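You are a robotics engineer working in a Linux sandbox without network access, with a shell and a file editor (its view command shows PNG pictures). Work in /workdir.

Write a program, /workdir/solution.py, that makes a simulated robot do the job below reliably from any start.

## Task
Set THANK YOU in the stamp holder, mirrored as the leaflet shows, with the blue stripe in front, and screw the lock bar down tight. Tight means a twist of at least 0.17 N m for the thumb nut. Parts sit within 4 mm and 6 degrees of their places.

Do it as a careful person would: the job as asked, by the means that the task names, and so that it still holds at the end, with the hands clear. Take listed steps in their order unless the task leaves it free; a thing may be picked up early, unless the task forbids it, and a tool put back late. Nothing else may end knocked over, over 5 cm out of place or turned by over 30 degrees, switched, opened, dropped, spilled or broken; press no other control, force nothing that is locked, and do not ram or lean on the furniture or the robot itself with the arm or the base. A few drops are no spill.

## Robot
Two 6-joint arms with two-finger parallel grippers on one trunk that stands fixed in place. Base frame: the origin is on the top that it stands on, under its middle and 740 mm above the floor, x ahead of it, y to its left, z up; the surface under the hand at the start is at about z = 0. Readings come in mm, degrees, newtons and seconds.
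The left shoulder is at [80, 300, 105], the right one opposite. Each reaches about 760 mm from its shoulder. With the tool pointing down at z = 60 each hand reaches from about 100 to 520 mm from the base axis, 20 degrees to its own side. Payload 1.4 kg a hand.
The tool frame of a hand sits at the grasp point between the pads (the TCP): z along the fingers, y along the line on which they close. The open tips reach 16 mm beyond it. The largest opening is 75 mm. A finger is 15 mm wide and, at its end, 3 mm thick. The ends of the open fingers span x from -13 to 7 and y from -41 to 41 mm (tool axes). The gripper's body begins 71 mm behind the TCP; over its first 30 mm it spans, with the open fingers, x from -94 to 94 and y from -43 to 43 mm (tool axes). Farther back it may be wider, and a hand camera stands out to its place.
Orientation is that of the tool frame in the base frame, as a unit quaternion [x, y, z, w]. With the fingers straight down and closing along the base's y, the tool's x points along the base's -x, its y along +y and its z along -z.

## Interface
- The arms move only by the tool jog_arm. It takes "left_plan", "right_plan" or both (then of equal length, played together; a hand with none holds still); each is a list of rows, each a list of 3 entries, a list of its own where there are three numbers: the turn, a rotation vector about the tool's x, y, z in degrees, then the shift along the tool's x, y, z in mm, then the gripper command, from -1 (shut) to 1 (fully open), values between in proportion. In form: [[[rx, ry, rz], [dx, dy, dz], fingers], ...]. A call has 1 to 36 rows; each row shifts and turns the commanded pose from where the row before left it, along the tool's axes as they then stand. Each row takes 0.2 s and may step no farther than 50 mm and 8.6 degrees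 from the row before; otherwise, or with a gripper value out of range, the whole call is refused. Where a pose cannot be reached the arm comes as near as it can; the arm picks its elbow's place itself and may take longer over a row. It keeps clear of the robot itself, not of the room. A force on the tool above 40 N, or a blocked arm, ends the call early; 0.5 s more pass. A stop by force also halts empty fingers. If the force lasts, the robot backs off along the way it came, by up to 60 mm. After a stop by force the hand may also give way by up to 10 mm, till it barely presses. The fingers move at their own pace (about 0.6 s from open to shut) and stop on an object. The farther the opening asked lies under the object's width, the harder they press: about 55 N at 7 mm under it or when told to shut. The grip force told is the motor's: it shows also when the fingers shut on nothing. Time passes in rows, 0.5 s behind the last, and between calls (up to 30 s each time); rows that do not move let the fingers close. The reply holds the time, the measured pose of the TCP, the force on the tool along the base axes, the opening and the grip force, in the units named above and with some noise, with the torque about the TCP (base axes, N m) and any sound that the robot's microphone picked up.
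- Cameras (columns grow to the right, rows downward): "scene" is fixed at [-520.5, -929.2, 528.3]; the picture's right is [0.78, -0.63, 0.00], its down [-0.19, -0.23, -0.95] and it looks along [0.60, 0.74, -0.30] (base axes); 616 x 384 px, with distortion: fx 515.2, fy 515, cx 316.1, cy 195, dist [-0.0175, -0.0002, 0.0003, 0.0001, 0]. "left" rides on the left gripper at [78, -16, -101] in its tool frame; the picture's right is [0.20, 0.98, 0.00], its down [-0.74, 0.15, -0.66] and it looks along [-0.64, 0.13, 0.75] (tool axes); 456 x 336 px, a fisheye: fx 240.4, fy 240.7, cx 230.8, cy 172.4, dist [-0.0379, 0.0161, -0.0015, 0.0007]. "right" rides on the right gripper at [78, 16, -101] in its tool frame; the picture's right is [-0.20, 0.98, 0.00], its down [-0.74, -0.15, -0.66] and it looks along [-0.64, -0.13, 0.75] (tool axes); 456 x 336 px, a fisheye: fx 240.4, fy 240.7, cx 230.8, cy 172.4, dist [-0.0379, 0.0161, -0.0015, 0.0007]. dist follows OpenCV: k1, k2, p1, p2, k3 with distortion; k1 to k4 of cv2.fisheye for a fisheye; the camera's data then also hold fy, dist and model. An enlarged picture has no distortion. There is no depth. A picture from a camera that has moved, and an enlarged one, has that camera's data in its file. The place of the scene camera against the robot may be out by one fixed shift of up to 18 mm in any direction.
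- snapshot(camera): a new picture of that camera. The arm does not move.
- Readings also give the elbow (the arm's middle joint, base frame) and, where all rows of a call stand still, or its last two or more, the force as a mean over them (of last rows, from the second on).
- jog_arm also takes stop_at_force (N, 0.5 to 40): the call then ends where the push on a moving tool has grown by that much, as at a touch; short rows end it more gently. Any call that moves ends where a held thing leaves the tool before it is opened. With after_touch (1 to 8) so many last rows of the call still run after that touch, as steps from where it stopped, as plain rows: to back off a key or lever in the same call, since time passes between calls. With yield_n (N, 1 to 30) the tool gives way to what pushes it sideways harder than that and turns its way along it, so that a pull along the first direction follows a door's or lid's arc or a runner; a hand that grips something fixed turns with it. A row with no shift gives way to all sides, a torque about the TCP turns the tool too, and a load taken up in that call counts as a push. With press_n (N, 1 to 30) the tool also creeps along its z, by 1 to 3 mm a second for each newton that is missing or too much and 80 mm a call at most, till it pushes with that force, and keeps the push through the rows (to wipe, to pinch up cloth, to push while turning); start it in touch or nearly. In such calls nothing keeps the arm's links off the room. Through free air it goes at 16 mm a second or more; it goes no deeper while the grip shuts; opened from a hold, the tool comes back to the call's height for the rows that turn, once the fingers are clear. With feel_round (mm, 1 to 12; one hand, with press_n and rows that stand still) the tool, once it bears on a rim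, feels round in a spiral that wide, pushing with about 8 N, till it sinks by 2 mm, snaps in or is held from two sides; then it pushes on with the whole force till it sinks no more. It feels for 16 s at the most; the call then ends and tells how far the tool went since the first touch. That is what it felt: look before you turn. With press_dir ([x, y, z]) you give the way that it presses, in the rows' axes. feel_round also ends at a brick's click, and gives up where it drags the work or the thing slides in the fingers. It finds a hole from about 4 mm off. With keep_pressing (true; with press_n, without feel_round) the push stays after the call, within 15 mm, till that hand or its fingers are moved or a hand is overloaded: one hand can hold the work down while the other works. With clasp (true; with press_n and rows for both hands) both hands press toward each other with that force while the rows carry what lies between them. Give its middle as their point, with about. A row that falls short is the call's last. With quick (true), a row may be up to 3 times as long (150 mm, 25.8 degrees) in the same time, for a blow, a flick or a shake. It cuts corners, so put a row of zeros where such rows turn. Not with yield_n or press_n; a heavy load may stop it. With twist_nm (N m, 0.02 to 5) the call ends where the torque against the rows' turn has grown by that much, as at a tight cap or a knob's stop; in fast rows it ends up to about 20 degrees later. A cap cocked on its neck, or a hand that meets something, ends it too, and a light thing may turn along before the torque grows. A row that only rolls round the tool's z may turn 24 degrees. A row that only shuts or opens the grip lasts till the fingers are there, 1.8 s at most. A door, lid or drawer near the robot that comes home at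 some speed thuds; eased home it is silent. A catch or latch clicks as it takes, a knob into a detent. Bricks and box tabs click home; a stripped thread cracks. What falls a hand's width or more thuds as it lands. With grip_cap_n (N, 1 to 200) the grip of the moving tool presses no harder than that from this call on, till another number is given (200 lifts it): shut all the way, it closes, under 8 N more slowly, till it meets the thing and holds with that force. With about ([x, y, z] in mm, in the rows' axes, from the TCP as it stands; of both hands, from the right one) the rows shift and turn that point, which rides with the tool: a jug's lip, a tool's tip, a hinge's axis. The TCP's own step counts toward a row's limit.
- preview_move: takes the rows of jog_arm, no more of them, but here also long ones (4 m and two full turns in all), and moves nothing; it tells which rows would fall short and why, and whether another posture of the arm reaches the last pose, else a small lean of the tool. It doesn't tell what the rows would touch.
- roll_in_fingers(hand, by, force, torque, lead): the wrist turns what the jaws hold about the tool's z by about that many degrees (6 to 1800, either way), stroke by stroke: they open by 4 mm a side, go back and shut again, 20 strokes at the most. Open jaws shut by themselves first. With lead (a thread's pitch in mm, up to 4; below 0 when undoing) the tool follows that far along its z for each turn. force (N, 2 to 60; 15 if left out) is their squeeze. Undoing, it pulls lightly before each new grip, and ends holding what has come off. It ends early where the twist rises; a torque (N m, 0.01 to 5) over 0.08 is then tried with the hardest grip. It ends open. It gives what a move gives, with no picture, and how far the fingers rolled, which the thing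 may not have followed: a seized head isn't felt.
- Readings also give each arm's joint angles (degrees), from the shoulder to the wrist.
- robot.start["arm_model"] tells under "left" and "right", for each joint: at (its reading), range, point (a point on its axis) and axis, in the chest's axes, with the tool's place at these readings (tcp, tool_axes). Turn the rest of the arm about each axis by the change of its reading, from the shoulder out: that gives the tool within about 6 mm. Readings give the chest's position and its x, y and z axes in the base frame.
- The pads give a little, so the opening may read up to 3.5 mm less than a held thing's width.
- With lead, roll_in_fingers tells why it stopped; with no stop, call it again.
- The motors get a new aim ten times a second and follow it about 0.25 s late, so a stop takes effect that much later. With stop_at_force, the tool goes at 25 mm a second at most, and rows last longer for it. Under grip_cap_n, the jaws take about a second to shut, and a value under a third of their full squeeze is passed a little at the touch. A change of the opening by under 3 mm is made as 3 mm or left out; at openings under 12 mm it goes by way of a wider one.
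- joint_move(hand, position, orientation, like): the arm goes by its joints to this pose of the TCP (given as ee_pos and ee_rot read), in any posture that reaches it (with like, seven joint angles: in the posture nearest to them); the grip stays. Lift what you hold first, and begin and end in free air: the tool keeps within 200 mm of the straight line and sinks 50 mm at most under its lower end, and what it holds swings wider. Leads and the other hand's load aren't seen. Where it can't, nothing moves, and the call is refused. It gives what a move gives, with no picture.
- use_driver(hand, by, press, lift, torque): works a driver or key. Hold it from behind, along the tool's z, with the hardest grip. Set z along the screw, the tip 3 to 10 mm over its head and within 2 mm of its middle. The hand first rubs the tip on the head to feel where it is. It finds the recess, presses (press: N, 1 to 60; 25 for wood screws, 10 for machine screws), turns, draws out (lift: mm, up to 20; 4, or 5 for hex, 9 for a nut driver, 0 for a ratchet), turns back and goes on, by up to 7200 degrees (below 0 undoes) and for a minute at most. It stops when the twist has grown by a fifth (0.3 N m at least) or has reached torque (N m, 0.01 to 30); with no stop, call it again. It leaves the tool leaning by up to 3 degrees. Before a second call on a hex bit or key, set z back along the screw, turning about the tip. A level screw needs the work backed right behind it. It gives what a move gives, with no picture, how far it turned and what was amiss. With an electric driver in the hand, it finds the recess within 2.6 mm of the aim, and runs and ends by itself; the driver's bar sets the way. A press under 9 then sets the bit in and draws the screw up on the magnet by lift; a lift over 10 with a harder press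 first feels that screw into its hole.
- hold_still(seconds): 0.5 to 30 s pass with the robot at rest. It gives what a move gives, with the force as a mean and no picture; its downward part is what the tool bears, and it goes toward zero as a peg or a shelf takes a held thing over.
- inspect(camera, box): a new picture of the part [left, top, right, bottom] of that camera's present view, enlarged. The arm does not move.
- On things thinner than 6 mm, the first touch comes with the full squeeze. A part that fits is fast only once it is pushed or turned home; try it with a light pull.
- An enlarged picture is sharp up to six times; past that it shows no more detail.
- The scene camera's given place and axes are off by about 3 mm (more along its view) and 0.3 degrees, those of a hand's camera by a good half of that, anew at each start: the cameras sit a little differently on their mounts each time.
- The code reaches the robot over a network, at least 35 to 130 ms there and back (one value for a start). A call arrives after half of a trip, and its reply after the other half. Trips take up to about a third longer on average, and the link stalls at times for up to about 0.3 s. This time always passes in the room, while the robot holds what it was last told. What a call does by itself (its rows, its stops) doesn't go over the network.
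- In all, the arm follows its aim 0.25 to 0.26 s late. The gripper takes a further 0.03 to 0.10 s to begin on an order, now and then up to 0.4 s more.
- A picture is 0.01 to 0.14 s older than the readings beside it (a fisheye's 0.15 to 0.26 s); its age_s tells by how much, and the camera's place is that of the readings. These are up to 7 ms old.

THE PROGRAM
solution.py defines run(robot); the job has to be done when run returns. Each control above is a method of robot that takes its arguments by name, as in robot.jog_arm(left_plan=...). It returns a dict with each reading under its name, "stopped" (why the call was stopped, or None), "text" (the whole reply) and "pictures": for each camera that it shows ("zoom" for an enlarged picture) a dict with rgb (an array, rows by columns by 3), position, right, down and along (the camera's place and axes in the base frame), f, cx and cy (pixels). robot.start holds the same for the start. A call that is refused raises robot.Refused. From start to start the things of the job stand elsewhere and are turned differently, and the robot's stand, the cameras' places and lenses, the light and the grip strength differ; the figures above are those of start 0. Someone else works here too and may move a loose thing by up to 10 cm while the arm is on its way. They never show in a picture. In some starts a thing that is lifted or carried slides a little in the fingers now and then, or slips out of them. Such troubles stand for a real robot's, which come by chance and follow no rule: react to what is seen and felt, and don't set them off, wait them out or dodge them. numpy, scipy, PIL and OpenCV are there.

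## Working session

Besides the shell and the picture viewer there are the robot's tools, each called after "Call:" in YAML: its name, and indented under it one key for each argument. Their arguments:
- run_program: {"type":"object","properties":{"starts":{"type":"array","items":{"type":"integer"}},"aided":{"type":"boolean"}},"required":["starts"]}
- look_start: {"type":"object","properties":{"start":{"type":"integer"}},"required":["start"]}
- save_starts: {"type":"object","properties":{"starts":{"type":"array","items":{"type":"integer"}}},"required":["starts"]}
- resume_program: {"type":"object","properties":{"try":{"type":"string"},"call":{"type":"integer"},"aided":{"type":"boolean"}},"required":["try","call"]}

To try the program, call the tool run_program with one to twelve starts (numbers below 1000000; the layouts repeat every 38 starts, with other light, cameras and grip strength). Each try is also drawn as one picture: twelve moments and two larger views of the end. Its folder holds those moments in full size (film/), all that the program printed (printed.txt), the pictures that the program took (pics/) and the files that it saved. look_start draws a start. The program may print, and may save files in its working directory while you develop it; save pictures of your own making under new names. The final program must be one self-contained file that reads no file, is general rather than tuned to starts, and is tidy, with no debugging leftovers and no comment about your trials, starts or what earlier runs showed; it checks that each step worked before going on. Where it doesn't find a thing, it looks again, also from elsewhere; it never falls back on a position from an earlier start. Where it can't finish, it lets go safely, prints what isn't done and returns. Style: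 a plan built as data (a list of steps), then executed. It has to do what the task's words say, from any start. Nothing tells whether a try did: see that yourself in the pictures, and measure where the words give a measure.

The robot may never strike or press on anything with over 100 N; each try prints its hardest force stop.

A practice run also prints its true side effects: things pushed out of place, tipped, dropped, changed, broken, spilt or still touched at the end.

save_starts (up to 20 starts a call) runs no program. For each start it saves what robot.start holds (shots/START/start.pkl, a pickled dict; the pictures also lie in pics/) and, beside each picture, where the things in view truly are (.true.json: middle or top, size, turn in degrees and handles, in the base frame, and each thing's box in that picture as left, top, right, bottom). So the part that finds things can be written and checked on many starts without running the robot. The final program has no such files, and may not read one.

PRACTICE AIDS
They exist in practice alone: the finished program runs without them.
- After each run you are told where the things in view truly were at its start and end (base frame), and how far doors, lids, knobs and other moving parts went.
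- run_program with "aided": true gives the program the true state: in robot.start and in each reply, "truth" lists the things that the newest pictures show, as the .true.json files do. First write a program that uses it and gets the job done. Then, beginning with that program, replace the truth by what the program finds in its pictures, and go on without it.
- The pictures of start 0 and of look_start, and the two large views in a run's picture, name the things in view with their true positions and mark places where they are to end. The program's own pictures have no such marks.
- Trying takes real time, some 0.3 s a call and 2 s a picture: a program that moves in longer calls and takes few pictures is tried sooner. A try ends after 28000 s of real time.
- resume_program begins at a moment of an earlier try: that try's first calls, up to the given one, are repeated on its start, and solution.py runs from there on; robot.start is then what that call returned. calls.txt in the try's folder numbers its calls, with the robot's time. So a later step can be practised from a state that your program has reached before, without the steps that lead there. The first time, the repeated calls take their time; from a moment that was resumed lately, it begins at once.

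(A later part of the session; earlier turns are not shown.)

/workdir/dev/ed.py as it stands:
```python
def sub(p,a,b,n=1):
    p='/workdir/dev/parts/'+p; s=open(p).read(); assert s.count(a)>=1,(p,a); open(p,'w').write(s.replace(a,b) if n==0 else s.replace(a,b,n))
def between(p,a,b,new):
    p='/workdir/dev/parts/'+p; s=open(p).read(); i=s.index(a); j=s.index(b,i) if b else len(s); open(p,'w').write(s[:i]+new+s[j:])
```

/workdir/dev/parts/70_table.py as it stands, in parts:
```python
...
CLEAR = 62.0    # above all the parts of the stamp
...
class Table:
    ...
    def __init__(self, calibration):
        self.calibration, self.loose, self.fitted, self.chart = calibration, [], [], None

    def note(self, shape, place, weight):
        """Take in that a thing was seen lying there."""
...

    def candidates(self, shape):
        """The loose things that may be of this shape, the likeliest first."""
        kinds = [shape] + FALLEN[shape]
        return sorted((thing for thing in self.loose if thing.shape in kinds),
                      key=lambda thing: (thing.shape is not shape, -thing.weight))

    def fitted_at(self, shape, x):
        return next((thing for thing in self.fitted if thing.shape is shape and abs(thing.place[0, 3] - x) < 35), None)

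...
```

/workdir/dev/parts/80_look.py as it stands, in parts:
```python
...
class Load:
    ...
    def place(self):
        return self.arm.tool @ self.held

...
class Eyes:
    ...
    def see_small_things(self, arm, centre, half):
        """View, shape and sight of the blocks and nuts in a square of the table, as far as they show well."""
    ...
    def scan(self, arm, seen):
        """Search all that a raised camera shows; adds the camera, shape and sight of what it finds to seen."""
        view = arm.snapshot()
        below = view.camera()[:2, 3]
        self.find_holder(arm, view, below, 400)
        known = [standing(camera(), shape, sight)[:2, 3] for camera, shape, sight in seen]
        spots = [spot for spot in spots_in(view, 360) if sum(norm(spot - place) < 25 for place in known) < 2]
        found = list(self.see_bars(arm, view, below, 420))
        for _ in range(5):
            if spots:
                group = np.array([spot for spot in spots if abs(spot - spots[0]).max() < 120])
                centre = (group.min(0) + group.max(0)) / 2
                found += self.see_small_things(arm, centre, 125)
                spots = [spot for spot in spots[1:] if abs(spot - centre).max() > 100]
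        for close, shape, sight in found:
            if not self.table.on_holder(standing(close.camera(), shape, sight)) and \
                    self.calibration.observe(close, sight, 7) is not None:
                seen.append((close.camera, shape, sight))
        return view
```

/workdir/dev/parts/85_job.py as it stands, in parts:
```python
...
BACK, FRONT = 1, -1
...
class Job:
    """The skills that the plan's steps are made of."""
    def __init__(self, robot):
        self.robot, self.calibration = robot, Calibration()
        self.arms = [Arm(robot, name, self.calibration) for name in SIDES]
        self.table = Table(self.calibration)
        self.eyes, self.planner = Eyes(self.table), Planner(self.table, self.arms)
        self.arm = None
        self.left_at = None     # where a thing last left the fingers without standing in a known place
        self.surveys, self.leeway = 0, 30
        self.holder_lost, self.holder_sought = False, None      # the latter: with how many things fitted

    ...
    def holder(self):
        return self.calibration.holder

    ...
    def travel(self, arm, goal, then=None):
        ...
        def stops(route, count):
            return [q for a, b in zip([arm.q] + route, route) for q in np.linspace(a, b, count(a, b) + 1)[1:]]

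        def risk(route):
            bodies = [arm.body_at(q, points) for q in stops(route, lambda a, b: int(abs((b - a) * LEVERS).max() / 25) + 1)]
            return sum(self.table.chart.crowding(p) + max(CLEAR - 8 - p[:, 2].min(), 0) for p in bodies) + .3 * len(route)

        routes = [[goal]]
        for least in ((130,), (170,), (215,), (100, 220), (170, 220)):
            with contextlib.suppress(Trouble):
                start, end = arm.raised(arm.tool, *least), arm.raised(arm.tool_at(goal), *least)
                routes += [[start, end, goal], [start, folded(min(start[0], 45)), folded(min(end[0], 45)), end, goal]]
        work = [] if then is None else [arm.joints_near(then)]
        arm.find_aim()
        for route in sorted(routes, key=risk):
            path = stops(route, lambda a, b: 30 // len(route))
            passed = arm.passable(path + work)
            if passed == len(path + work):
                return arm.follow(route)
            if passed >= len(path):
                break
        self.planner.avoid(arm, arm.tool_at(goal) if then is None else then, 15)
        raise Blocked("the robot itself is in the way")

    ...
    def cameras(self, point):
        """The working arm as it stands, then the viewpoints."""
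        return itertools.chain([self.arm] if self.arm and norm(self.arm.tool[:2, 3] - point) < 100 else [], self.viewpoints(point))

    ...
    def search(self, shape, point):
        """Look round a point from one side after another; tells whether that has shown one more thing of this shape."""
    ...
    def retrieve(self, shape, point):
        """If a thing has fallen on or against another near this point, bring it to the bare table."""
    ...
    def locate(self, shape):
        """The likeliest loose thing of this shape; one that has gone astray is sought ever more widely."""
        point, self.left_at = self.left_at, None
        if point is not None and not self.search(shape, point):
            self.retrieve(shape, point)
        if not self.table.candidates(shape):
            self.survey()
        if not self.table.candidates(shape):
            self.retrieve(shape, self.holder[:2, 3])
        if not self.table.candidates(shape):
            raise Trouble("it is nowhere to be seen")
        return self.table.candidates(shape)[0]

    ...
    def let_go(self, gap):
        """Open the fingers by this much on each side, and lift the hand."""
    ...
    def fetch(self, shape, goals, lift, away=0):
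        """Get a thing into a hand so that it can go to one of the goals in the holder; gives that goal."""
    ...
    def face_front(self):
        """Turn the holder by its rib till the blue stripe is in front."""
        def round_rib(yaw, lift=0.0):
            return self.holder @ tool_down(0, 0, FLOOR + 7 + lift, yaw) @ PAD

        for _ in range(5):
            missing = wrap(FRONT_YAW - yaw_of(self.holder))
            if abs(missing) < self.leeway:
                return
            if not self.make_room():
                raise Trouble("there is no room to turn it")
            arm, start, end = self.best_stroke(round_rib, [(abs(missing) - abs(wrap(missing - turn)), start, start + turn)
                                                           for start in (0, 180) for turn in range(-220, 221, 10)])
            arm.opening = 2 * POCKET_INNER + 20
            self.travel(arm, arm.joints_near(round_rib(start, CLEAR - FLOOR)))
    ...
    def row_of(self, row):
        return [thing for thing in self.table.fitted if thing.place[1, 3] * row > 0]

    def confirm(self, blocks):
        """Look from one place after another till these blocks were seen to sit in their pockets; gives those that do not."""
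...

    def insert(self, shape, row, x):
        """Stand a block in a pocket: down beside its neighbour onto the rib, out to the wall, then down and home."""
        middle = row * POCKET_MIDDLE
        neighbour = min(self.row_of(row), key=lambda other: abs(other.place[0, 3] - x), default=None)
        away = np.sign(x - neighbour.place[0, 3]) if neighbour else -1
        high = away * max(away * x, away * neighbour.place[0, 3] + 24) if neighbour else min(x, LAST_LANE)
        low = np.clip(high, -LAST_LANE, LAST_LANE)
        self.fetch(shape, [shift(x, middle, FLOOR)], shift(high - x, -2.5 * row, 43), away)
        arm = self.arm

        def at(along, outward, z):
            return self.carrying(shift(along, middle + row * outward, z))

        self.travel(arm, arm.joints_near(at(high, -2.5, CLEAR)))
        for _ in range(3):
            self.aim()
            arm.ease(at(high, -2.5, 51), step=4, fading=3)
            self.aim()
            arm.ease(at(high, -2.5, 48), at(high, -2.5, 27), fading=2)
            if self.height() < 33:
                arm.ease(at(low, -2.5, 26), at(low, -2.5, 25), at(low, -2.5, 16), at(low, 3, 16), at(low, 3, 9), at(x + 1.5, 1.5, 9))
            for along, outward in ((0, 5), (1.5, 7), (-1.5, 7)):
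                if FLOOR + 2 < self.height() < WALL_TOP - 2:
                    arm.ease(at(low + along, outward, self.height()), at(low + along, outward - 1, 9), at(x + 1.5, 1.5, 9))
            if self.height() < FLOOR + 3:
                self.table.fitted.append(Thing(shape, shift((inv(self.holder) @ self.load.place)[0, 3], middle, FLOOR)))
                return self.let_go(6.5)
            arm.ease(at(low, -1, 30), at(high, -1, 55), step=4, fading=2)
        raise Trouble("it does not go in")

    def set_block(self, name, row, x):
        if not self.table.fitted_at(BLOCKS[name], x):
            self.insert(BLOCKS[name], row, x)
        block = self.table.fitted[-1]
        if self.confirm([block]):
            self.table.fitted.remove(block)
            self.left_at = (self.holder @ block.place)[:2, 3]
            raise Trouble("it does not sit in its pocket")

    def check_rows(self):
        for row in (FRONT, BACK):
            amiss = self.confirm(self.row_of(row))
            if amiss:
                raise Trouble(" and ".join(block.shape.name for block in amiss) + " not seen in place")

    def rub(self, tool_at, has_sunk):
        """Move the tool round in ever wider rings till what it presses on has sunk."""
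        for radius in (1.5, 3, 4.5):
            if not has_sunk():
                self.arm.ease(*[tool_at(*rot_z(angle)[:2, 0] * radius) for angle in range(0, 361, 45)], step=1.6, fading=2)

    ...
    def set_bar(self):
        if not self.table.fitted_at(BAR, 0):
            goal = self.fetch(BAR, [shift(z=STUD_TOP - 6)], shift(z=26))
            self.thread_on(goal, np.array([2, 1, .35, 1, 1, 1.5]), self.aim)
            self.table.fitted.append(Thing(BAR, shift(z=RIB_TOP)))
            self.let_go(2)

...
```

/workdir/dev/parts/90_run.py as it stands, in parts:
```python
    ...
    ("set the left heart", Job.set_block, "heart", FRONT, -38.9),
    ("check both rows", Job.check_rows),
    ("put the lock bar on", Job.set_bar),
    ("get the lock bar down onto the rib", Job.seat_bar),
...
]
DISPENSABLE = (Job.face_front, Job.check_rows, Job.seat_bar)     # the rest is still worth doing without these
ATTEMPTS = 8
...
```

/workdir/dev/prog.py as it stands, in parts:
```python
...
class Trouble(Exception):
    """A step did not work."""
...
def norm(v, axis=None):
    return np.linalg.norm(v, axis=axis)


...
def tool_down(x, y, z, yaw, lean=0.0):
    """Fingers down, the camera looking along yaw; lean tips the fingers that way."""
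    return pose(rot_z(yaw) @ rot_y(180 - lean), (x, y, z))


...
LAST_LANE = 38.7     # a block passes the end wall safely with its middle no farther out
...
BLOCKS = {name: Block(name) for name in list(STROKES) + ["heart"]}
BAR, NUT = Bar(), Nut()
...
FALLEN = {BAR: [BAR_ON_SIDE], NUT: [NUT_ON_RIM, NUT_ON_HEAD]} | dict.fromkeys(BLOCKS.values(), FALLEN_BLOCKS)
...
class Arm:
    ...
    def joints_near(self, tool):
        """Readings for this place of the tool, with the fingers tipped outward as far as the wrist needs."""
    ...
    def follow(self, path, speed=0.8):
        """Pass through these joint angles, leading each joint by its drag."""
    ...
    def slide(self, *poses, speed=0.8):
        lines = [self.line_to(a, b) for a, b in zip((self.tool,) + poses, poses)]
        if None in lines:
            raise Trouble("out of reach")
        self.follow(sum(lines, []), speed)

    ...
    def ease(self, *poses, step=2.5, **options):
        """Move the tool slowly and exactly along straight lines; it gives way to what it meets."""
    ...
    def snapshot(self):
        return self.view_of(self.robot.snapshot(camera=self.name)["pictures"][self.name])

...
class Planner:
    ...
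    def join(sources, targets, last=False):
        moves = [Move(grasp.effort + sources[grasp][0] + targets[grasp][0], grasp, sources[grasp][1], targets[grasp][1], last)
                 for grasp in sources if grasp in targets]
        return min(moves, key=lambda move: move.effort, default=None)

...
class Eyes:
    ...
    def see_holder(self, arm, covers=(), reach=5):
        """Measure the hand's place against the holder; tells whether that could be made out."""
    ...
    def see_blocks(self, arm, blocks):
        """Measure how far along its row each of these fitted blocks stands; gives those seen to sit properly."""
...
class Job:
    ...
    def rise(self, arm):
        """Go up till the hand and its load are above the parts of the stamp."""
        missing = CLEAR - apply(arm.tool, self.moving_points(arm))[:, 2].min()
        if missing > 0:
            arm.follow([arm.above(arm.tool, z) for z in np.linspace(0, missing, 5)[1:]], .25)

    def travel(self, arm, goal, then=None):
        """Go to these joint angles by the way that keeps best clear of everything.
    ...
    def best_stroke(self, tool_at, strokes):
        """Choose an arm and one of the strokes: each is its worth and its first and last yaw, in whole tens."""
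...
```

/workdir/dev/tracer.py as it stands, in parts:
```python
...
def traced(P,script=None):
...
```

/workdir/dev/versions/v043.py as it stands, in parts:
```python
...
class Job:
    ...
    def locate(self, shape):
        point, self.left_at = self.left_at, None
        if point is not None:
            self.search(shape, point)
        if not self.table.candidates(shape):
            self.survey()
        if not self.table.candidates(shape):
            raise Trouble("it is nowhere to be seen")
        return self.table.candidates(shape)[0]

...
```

```bash
cd /workdir && python - <<'EOF'
import sys; sys.path.insert(0,'dev')
from ed import *
# carry higher and slower
sub('85_job.py',"max(CLEAR - 8 - p[:, 2].min(), 0) for p in bodies)","max(CLEAR + 10 - p[:, 2].min(), 0) for p in bodies)")
sub('85_job.py',"for least in ((130,), (170,)","for least in ((110,), (130,), (170,)")
sub('85_job.py',"return arm.follow(route)","return arm.follow(route, .6)")
# survey zooms
between('80_look.py',"        for _ in range(5):\n            if spots:","        for close, shape, sight in found:",'''        for _ in range(7):
            if spots:
                width = 120 if norm(spots[0] - below) < 150 else 80
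                group = np.array([spot for spot in spots if abs(spot - spots[0]).max() < width])
                centre, half = (group.min(0) + group.max(0)) / 2, min(np.ptp(group, axis=0).max() / 2 + 55, 125)
                found += self.see_small_things(arm, centre, half)
                spots = [spot for spot in spots[1:] if abs(spot - centre).max() > half - 25]
''')
# fallen things only near a loss
sub('70_table.py',"""        self.calibration, self.loose, self.fitted, self.chart = calibration, [], [], None
""","""        self.calibration, self.loose, self.fitted, self.chart = calibration, [], [], None
        self.losses = []    # points at which things went astray
""")
between('70_table.py',"    def candidates(","    def fitted_at(",'''    def candidates(self, shape):
        """The loose things that may be of this shape, the likeliest first; a fallen one lies near where it was lost."""
        fallen = [thing for thing in self.loose if thing.shape in FALLEN[shape]
                  and any(norm(thing.place[:2, 3] - point) < 280 for point in self.losses)]
        return sorted([thing for thing in self.loose if thing.shape is shape] + fallen,
                      key=lambda thing: (thing.shape is not shape, -thing.weight))

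''')
sub('85_job.py',"""        if point is not None and not self.search(shape, point):
            self.retrieve(shape, point)
""","""        if point is not None:
            self.table.losses.append(point)
            if not self.search(shape, point):
                self.retrieve(shape, point)
""")
EOF
grep -n "self.search(\|left_at" dev/parts/*.py | cut -c1-150; sed -n '/def confirm/,/def rub/p' dev/parts/85_job.py | head -5; cat dev/x_drop.py; cat dev/tracer.py
```

```text
dev/parts/85_job.py:23:        self.left_at = None     # where a thing last left the fingers without standing in a known place
dev/parts/85_job.py:174:        self.left_at = place[:2, 3]
dev/parts/85_job.py:192:        self.left_at = None
dev/parts/85_job.py:193:        self.search(shape, spot[:2, 3])
dev/parts/85_job.py:197:        point, self.left_at = self.left_at, None
dev/parts/85_job.py:200:            if not self.search(shape, point):
dev/parts/85_job.py:232:            self.left_at = thing.place[:2, 3]
dev/parts/85_job.py:300:            self.left_at = place[:2, 3]
dev/parts/85_job.py:312:                self.left_at = thing.place[:2, 3]
dev/parts/85_job.py:446:            self.left_at = (self.holder @ block.place)[:2, 3]
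dev/parts/85_job.py:549:            self.left_at = (self.holder @ place)[:2, 3]
dev/parts/85_job.py:618:            self.left_at, arm.load = self.load.place[:2, 3], None
    def confirm(self, blocks):
        """Look from one place after another till these blocks were seen to sit in their pockets; gives those that do not."""
        for arm in self.cameras(self.holder[:2, 3]):
            self.eyes.see_holder(arm)
            seen = self.eyes.see_blocks(arm, blocks)
"""dev: lets parts fall over the holder during the normal job"""
import numpy as np,os,re
import prog as P
def script(R):
    start=int(re.search(r'start(\d+)',os.getcwd())[1]); rng=np.random.default_rng(start)
    chosen=set(rng.choice(10,3,replace=False))|({10} if start%2 else set())|{11+start//2%2}
    aim=P.Job.aim
    def dropping(job):
        n=len(job.table.fitted)
        if n in chosen:
            chosen.remove(n); arm=job.arm; load=job.load; here=(P.inv(job.holder)@load.place)[:2,3]
            if rng.random()<.5: off=rng.uniform(-7,7,2)*(3 if n==10 else 1)
            else: off=rng.uniform((-60,-32),(60,32))*(.6 if n==10 else 1)-here
            d=job.holder[:3,:3]@np.r_[off,rng.uniform(0,12)]
            arm.follow([arm.joints_near(P.shift(*d)@arm.tool)]); arm.grip(70)
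            arm.follow([arm.joints_near(P.shift(z=25)@arm.tool)]); arm.grip(0); arm.snapshot()
            print('DROPPED',load.shape.name,R.J['tr'](load.shape.name))
            raise P.Trouble('it slipped out')
        return aim(job)
    P.Job.aim=dropping
    P.run(R)
"""dev wrapper: runs prog.run with a trace in out.txt, a picture-free log.pkl"""
import sys,pickle,re,time,contextlib,traceback,functools,resource
import numpy as np, cv2
cv2.setNumThreads(1)
np.set_printoptions(precision=1,suppress=True,linewidth=200)
class Log:
    def __init__(s,robot):
        s.r=robot; s.start=robot.start; s.Refused=robot.Refused; s.log=[]; s.n=0; s.clock=0; s.pics=0; s.truth=[]; s.f=open('log.pkl','wb'); s.add('start',{},robot.start)
    def add(s,n,k,r):
        r=dict(r)
        if r.get('pictures'): r['pictures']={c:dict(p,rgb=cv2.imencode('.jpg',p['rgb'],[1,97,cv2.IMWRITE_JPEG_SAMPLING_FACTOR,cv2.IMWRITE_JPEG_SAMPLING_FACTOR_444])[1]) for c,p in r['pictures'].items()}
        pickle.dump((n,k,r,s.state() if r.get('pictures') and s.n else None),s.f); s.f.flush()
    def state(s):
        j=s.J['j']; th=lambda ts:[(t.shape.name,t.place.copy()) for t in ts]
        return dict(mean=j.calibration.mean.copy(),cov=j.calibration.cov.astype(np.float32),fitted=th(j.table.fitted),loose=th(j.table.loose),
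                    aim={a.name:a.aim for a in j.arms},load=j.load and (j.load.shape.name,j.load.local.copy()))
    def __getattr__(s,n):
        def f(**k):
            try: r=getattr(s.r,n)(**k)
            except s.Refused as e: print('   REFUSED',n,e); raise
            s.n+=1; s.add(n,k,r); s.clock=r.get('clock',s.clock)
            s.truth=r.get('truth') or s.truth
            if n in('snapshot','inspect'): s.pics+=1
            elif n!='preview_move':
                odd=[l for l in r['text'].split('\n') if l.strip() and not re.match(r'(stops so far|clock|left_|right_|chest|left joints allow|right joints allow)',l) and not re.match(r'(done|ran|moved)\b[^;:]*$',l)]
                if odd: print('   #%d %s:'%(s.n,n),' | '.join(odd)[:300])
            return r
        return f
def traced(P,script=None):
    def run(robot):
        out=sys.stdout
        with open('out.txt','w',buffering=1) as f, contextlib.redirect_stdout(f):
            R=Log(robot); import hooks; hooks.install(P,R)
            try: (script or P.run)(R)
            except Exception: traceback.print_exc(file=f); print('CRASH',file=out)
            print('END clock %.0f calls %d pics %d cpu %.0f mem %d'%(R.clock,R.n,R.pics,time.process_time(),resource.getrusage(0).ru_maxrss//1000))
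        print(open('out.txt').read().strip().split('\n')[-2][:100])
    return run
```

```bash
cd /workdir && python - <<'EOF'
import sys; sys.path.insert(0,'dev')
from ed import *
sub('70_table.py',"self.losses = []    # points at which things went astray","self.traces = []    # points at which parts were set down or went astray")
sub('70_table.py',"for point in self.losses)]","for point in self.traces)]")
sub('70_table.py',"a fallen one lies near where it was lost.","a fallen one lies near one of the traces.")
sub('85_job.py',"self.table.losses.append(point)","self.table.traces.append(point)")
sub('85_job.py',"""            self.left_at = place[:2, 3]
        self.let_go(5)
""","""            self.left_at = place[:2, 3]
        self.table.traces.append(place[:2, 3])
        self.let_go(5)
""")
between('85_job.py',"    def confirm(","    def insert(",'''    def confirm(self, blocks):
        """Look from one place after another till these blocks were seen to sit in their pockets."""
        for arm in self.cameras(self.holder[:2, 3]):
            self.eyes.see_holder(arm)
            seen = self.eyes.see_blocks(arm, blocks)
            blocks = [block for block in blocks if block not in seen]
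            if not blocks:
                return
        self.table.fitted = [thing for thing in self.table.fitted if thing not in blocks]
        self.left_at = (self.holder @ blocks[0].place)[:2, 3]
        raise Trouble(" and ".join(block.shape.name for block in blocks) + " not seen to sit in the pocket")

''')
sub('85_job.py','''        low = np.clip(high, -LAST_LANE, LAST_LANE)
''','''        low = np.clip(high, -LAST_LANE, LAST_LANE)
        beside = [other.place[0, 3] for other in self.row_of(row) if abs(other.place[0, 3] - x) < 30]
        if len(beside) == 2:
            away, (x, high, low) = 0, [np.mean(beside)] * 3
''')
between('85_job.py',"    def set_block(","    def rub(",'''    def set_block(self, name, row, x):
        self.text[row, x] = name
        if not self.table.fitted_at(BLOCKS[name], x):
            self.insert(BLOCKS[name], row, x)
        self.confirm([self.table.fitted_at(BLOCKS[name], x)])

    def check_rows(self):
        """A block that has been knocked out of its pocket is set anew."""
        for (row, x), name in self.text.items():
            if not self.table.fitted_at(BLOCKS[name], x):
                self.set_block(name, row, x)
        for row in (FRONT, BACK):
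            self.confirm(self.row_of(row))

''')
sub('85_job.py','''        if not self.table.fitted_at(BAR, 0):
            goal = self.fetch(BAR''','''        if not self.table.fitted_at(BAR, 0):
            self.check_rows()
            goal = self.fetch(BAR''')
sub('85_job.py','''        self.surveys, self.leeway = 0, 30
''','''        self.text = {}          # the blocks that belong in the holder so far, by row and place
        self.surveys, self.leeway = 0, 30
''')
sub('90_run.py','''    ("check both rows", Job.check_rows),
    ("put the lock bar on", Job.set_bar),''','''    ("check both rows and put the lock bar on", Job.set_bar),''')
sub('90_run.py',"(Job.face_front, Job.check_rows, Job.seat_bar)","(Job.face_front, Job.seat_bar)")
EOF
python dev/build.py; sed -n '/def set_down/,/def fetch/p' dev/parts/85_job.py; grep -n "check_rows\|confirm\|put the lock\|candidates" dev/hooks.py
```

```text
    def set_down(self, place):
        load, arm = self.load, self.arm
        self.travel(arm, arm.joints_near(shift(z=CLEAR) @ place @ inv(load.held)), place @ inv(load.held))
        known = load.look()
        self.eyes.look_over(arm, place[:2, 3], 70)
        if clearance(apply(shift(z=4) @ place @ inv(load.held), self.moving_points(arm)), self.table.obstacles()) < 0:
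            raise Trouble("its place on the table is taken")
        arm.follow([arm.joints_near(shift(z=z) @ place @ inv(load.held)) for z in (45, 30, 15)], .3)
        arm.ease(shift(z=-2) @ place @ inv(load.held), step=4)
        if self.height() > place[2, 3] + 12:
            raise Trouble("it did not reach the table")
        if known and tilt_of(place) < 5:
            self.table.note(load.shape, flat(*load.place[:2, 3], yaw_of(load.place)), 10)
        else:
            self.left_at = place[:2, 3]
        self.table.traces.append(place[:2, 3])
        self.let_go(5)

    def fetch(self, shape, goals, lift, away=0):
```

```bash
cd /workdir && cat > dev/x_knock.py <<'EOF'
"""dev: normal job, prints the survey's weights, and knocks one seated block over before the bar (starts in KNOCK)"""
import numpy as np,os,re
import prog as P
KNOCK={86:('K',-1),118:('T',-1),120:('A',-1),122:('heart',-1),124:('O',-1),126:('K',1),128:('Y',1),130:('H',1)}
def script(R):
    start=int(re.search(r'start(\d+)',os.getcwd())[1]); todo=[KNOCK[start]] if start in KNOCK else []
    survey,rows=P.Job.survey,P.Job.check_rows
    def surveying(job):
        survey(job); print('SURVEY',' '.join('%s%.1f'%(t.shape.name,t.weight) for t in sorted(job.table.loose,key=lambda t:t.weight)))
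    def knocking(job):
        if todo:
            name,way=todo.pop(); b=[t for t in job.table.fitted if t.shape.name==name][-1]; x,y=b.place[:2,3]; s=np.sign(y)*way
            at=lambda yaw,dy=0,z=38:job.holder@P.tool_down(x+(3*np.sign(x) if abs(x)>30 else 0),y+dy,z+P.TIP,yaw)
            arm,yaw,_=job.best_stroke(at,[(1,a,a) for a in (0,180)]); arm.opening=0
            job.travel(arm,arm.joints_near(at(yaw,-20*s,65))); job.eyes.see_holder(arm)
            arm.ease(at(yaw,-20*s,50),at(yaw,-20*s,37),step=4); arm.slide(at(yaw,22*s,39),speed=.5); job.rise(arm); arm.snapshot()
            print('KNOCKED',name,' '.join(R.J['tr'](n) for n in 'T H A N K Y O U heart'.split()))
        return rows(job)
    P.Job.survey,P.Job.check_rows=surveying,knocking
    P.run(R)
EOF
sed -n 1,30p dev/hooks.py | cut -c1-200; cp dev/prog.py dev/versions/v050.py; cat > solution.py <<'EOF'
import sys; sys.path.insert(0,'/workdir/dev')
import prog, tracer, x_knock
run=tracer.traced(prog,x_knock.script)
EOF
```

```text
import numpy as np, functools
def install(P,R):
    J={}
    def wrap(cls,name,before=None,after=None):
        f=getattr(cls,name)
        def g(*a,**k):
            if before: before(*a,**k)
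            r=f(*a,**k)
            if after: after(r,*a,**k)
            return r
        setattr(cls,name,g)
    say=lambda *a:print('%4d %4.0f'%(R.n,R.clock),*a)
    xyy=lambda p:'(%.0f %.0f %.0f)'%(p[0,3],p[1,3],P.yaw_of(p))
    wrap(P.Job,'__init__',None,lambda r,j,*a:J.update(j=j))
    co=P.carry_out
    def loud(f):
        def g(*a):
            try: return f(*a)
            except (P.Trouble,R.Refused): raise
            except Exception:
                import traceback; print('BUG',traceback.format_exc()); raise
        return g
    P.Job.recover=loud(P.Job.recover)
    def carry_out(job,title,*a):
        say('=====',title); return co(job,title,loud(a[0]),*a[1:])
    P.carry_out=carry_out
    def tr(name):
        H=[t for t in R.truth if 'holder' in t['name']]
        if not H: return ''
        H=P.flat(*H[0]['centre'][:2],H[0]['yaw'])@P.shift(y=3.5); o=[]
```

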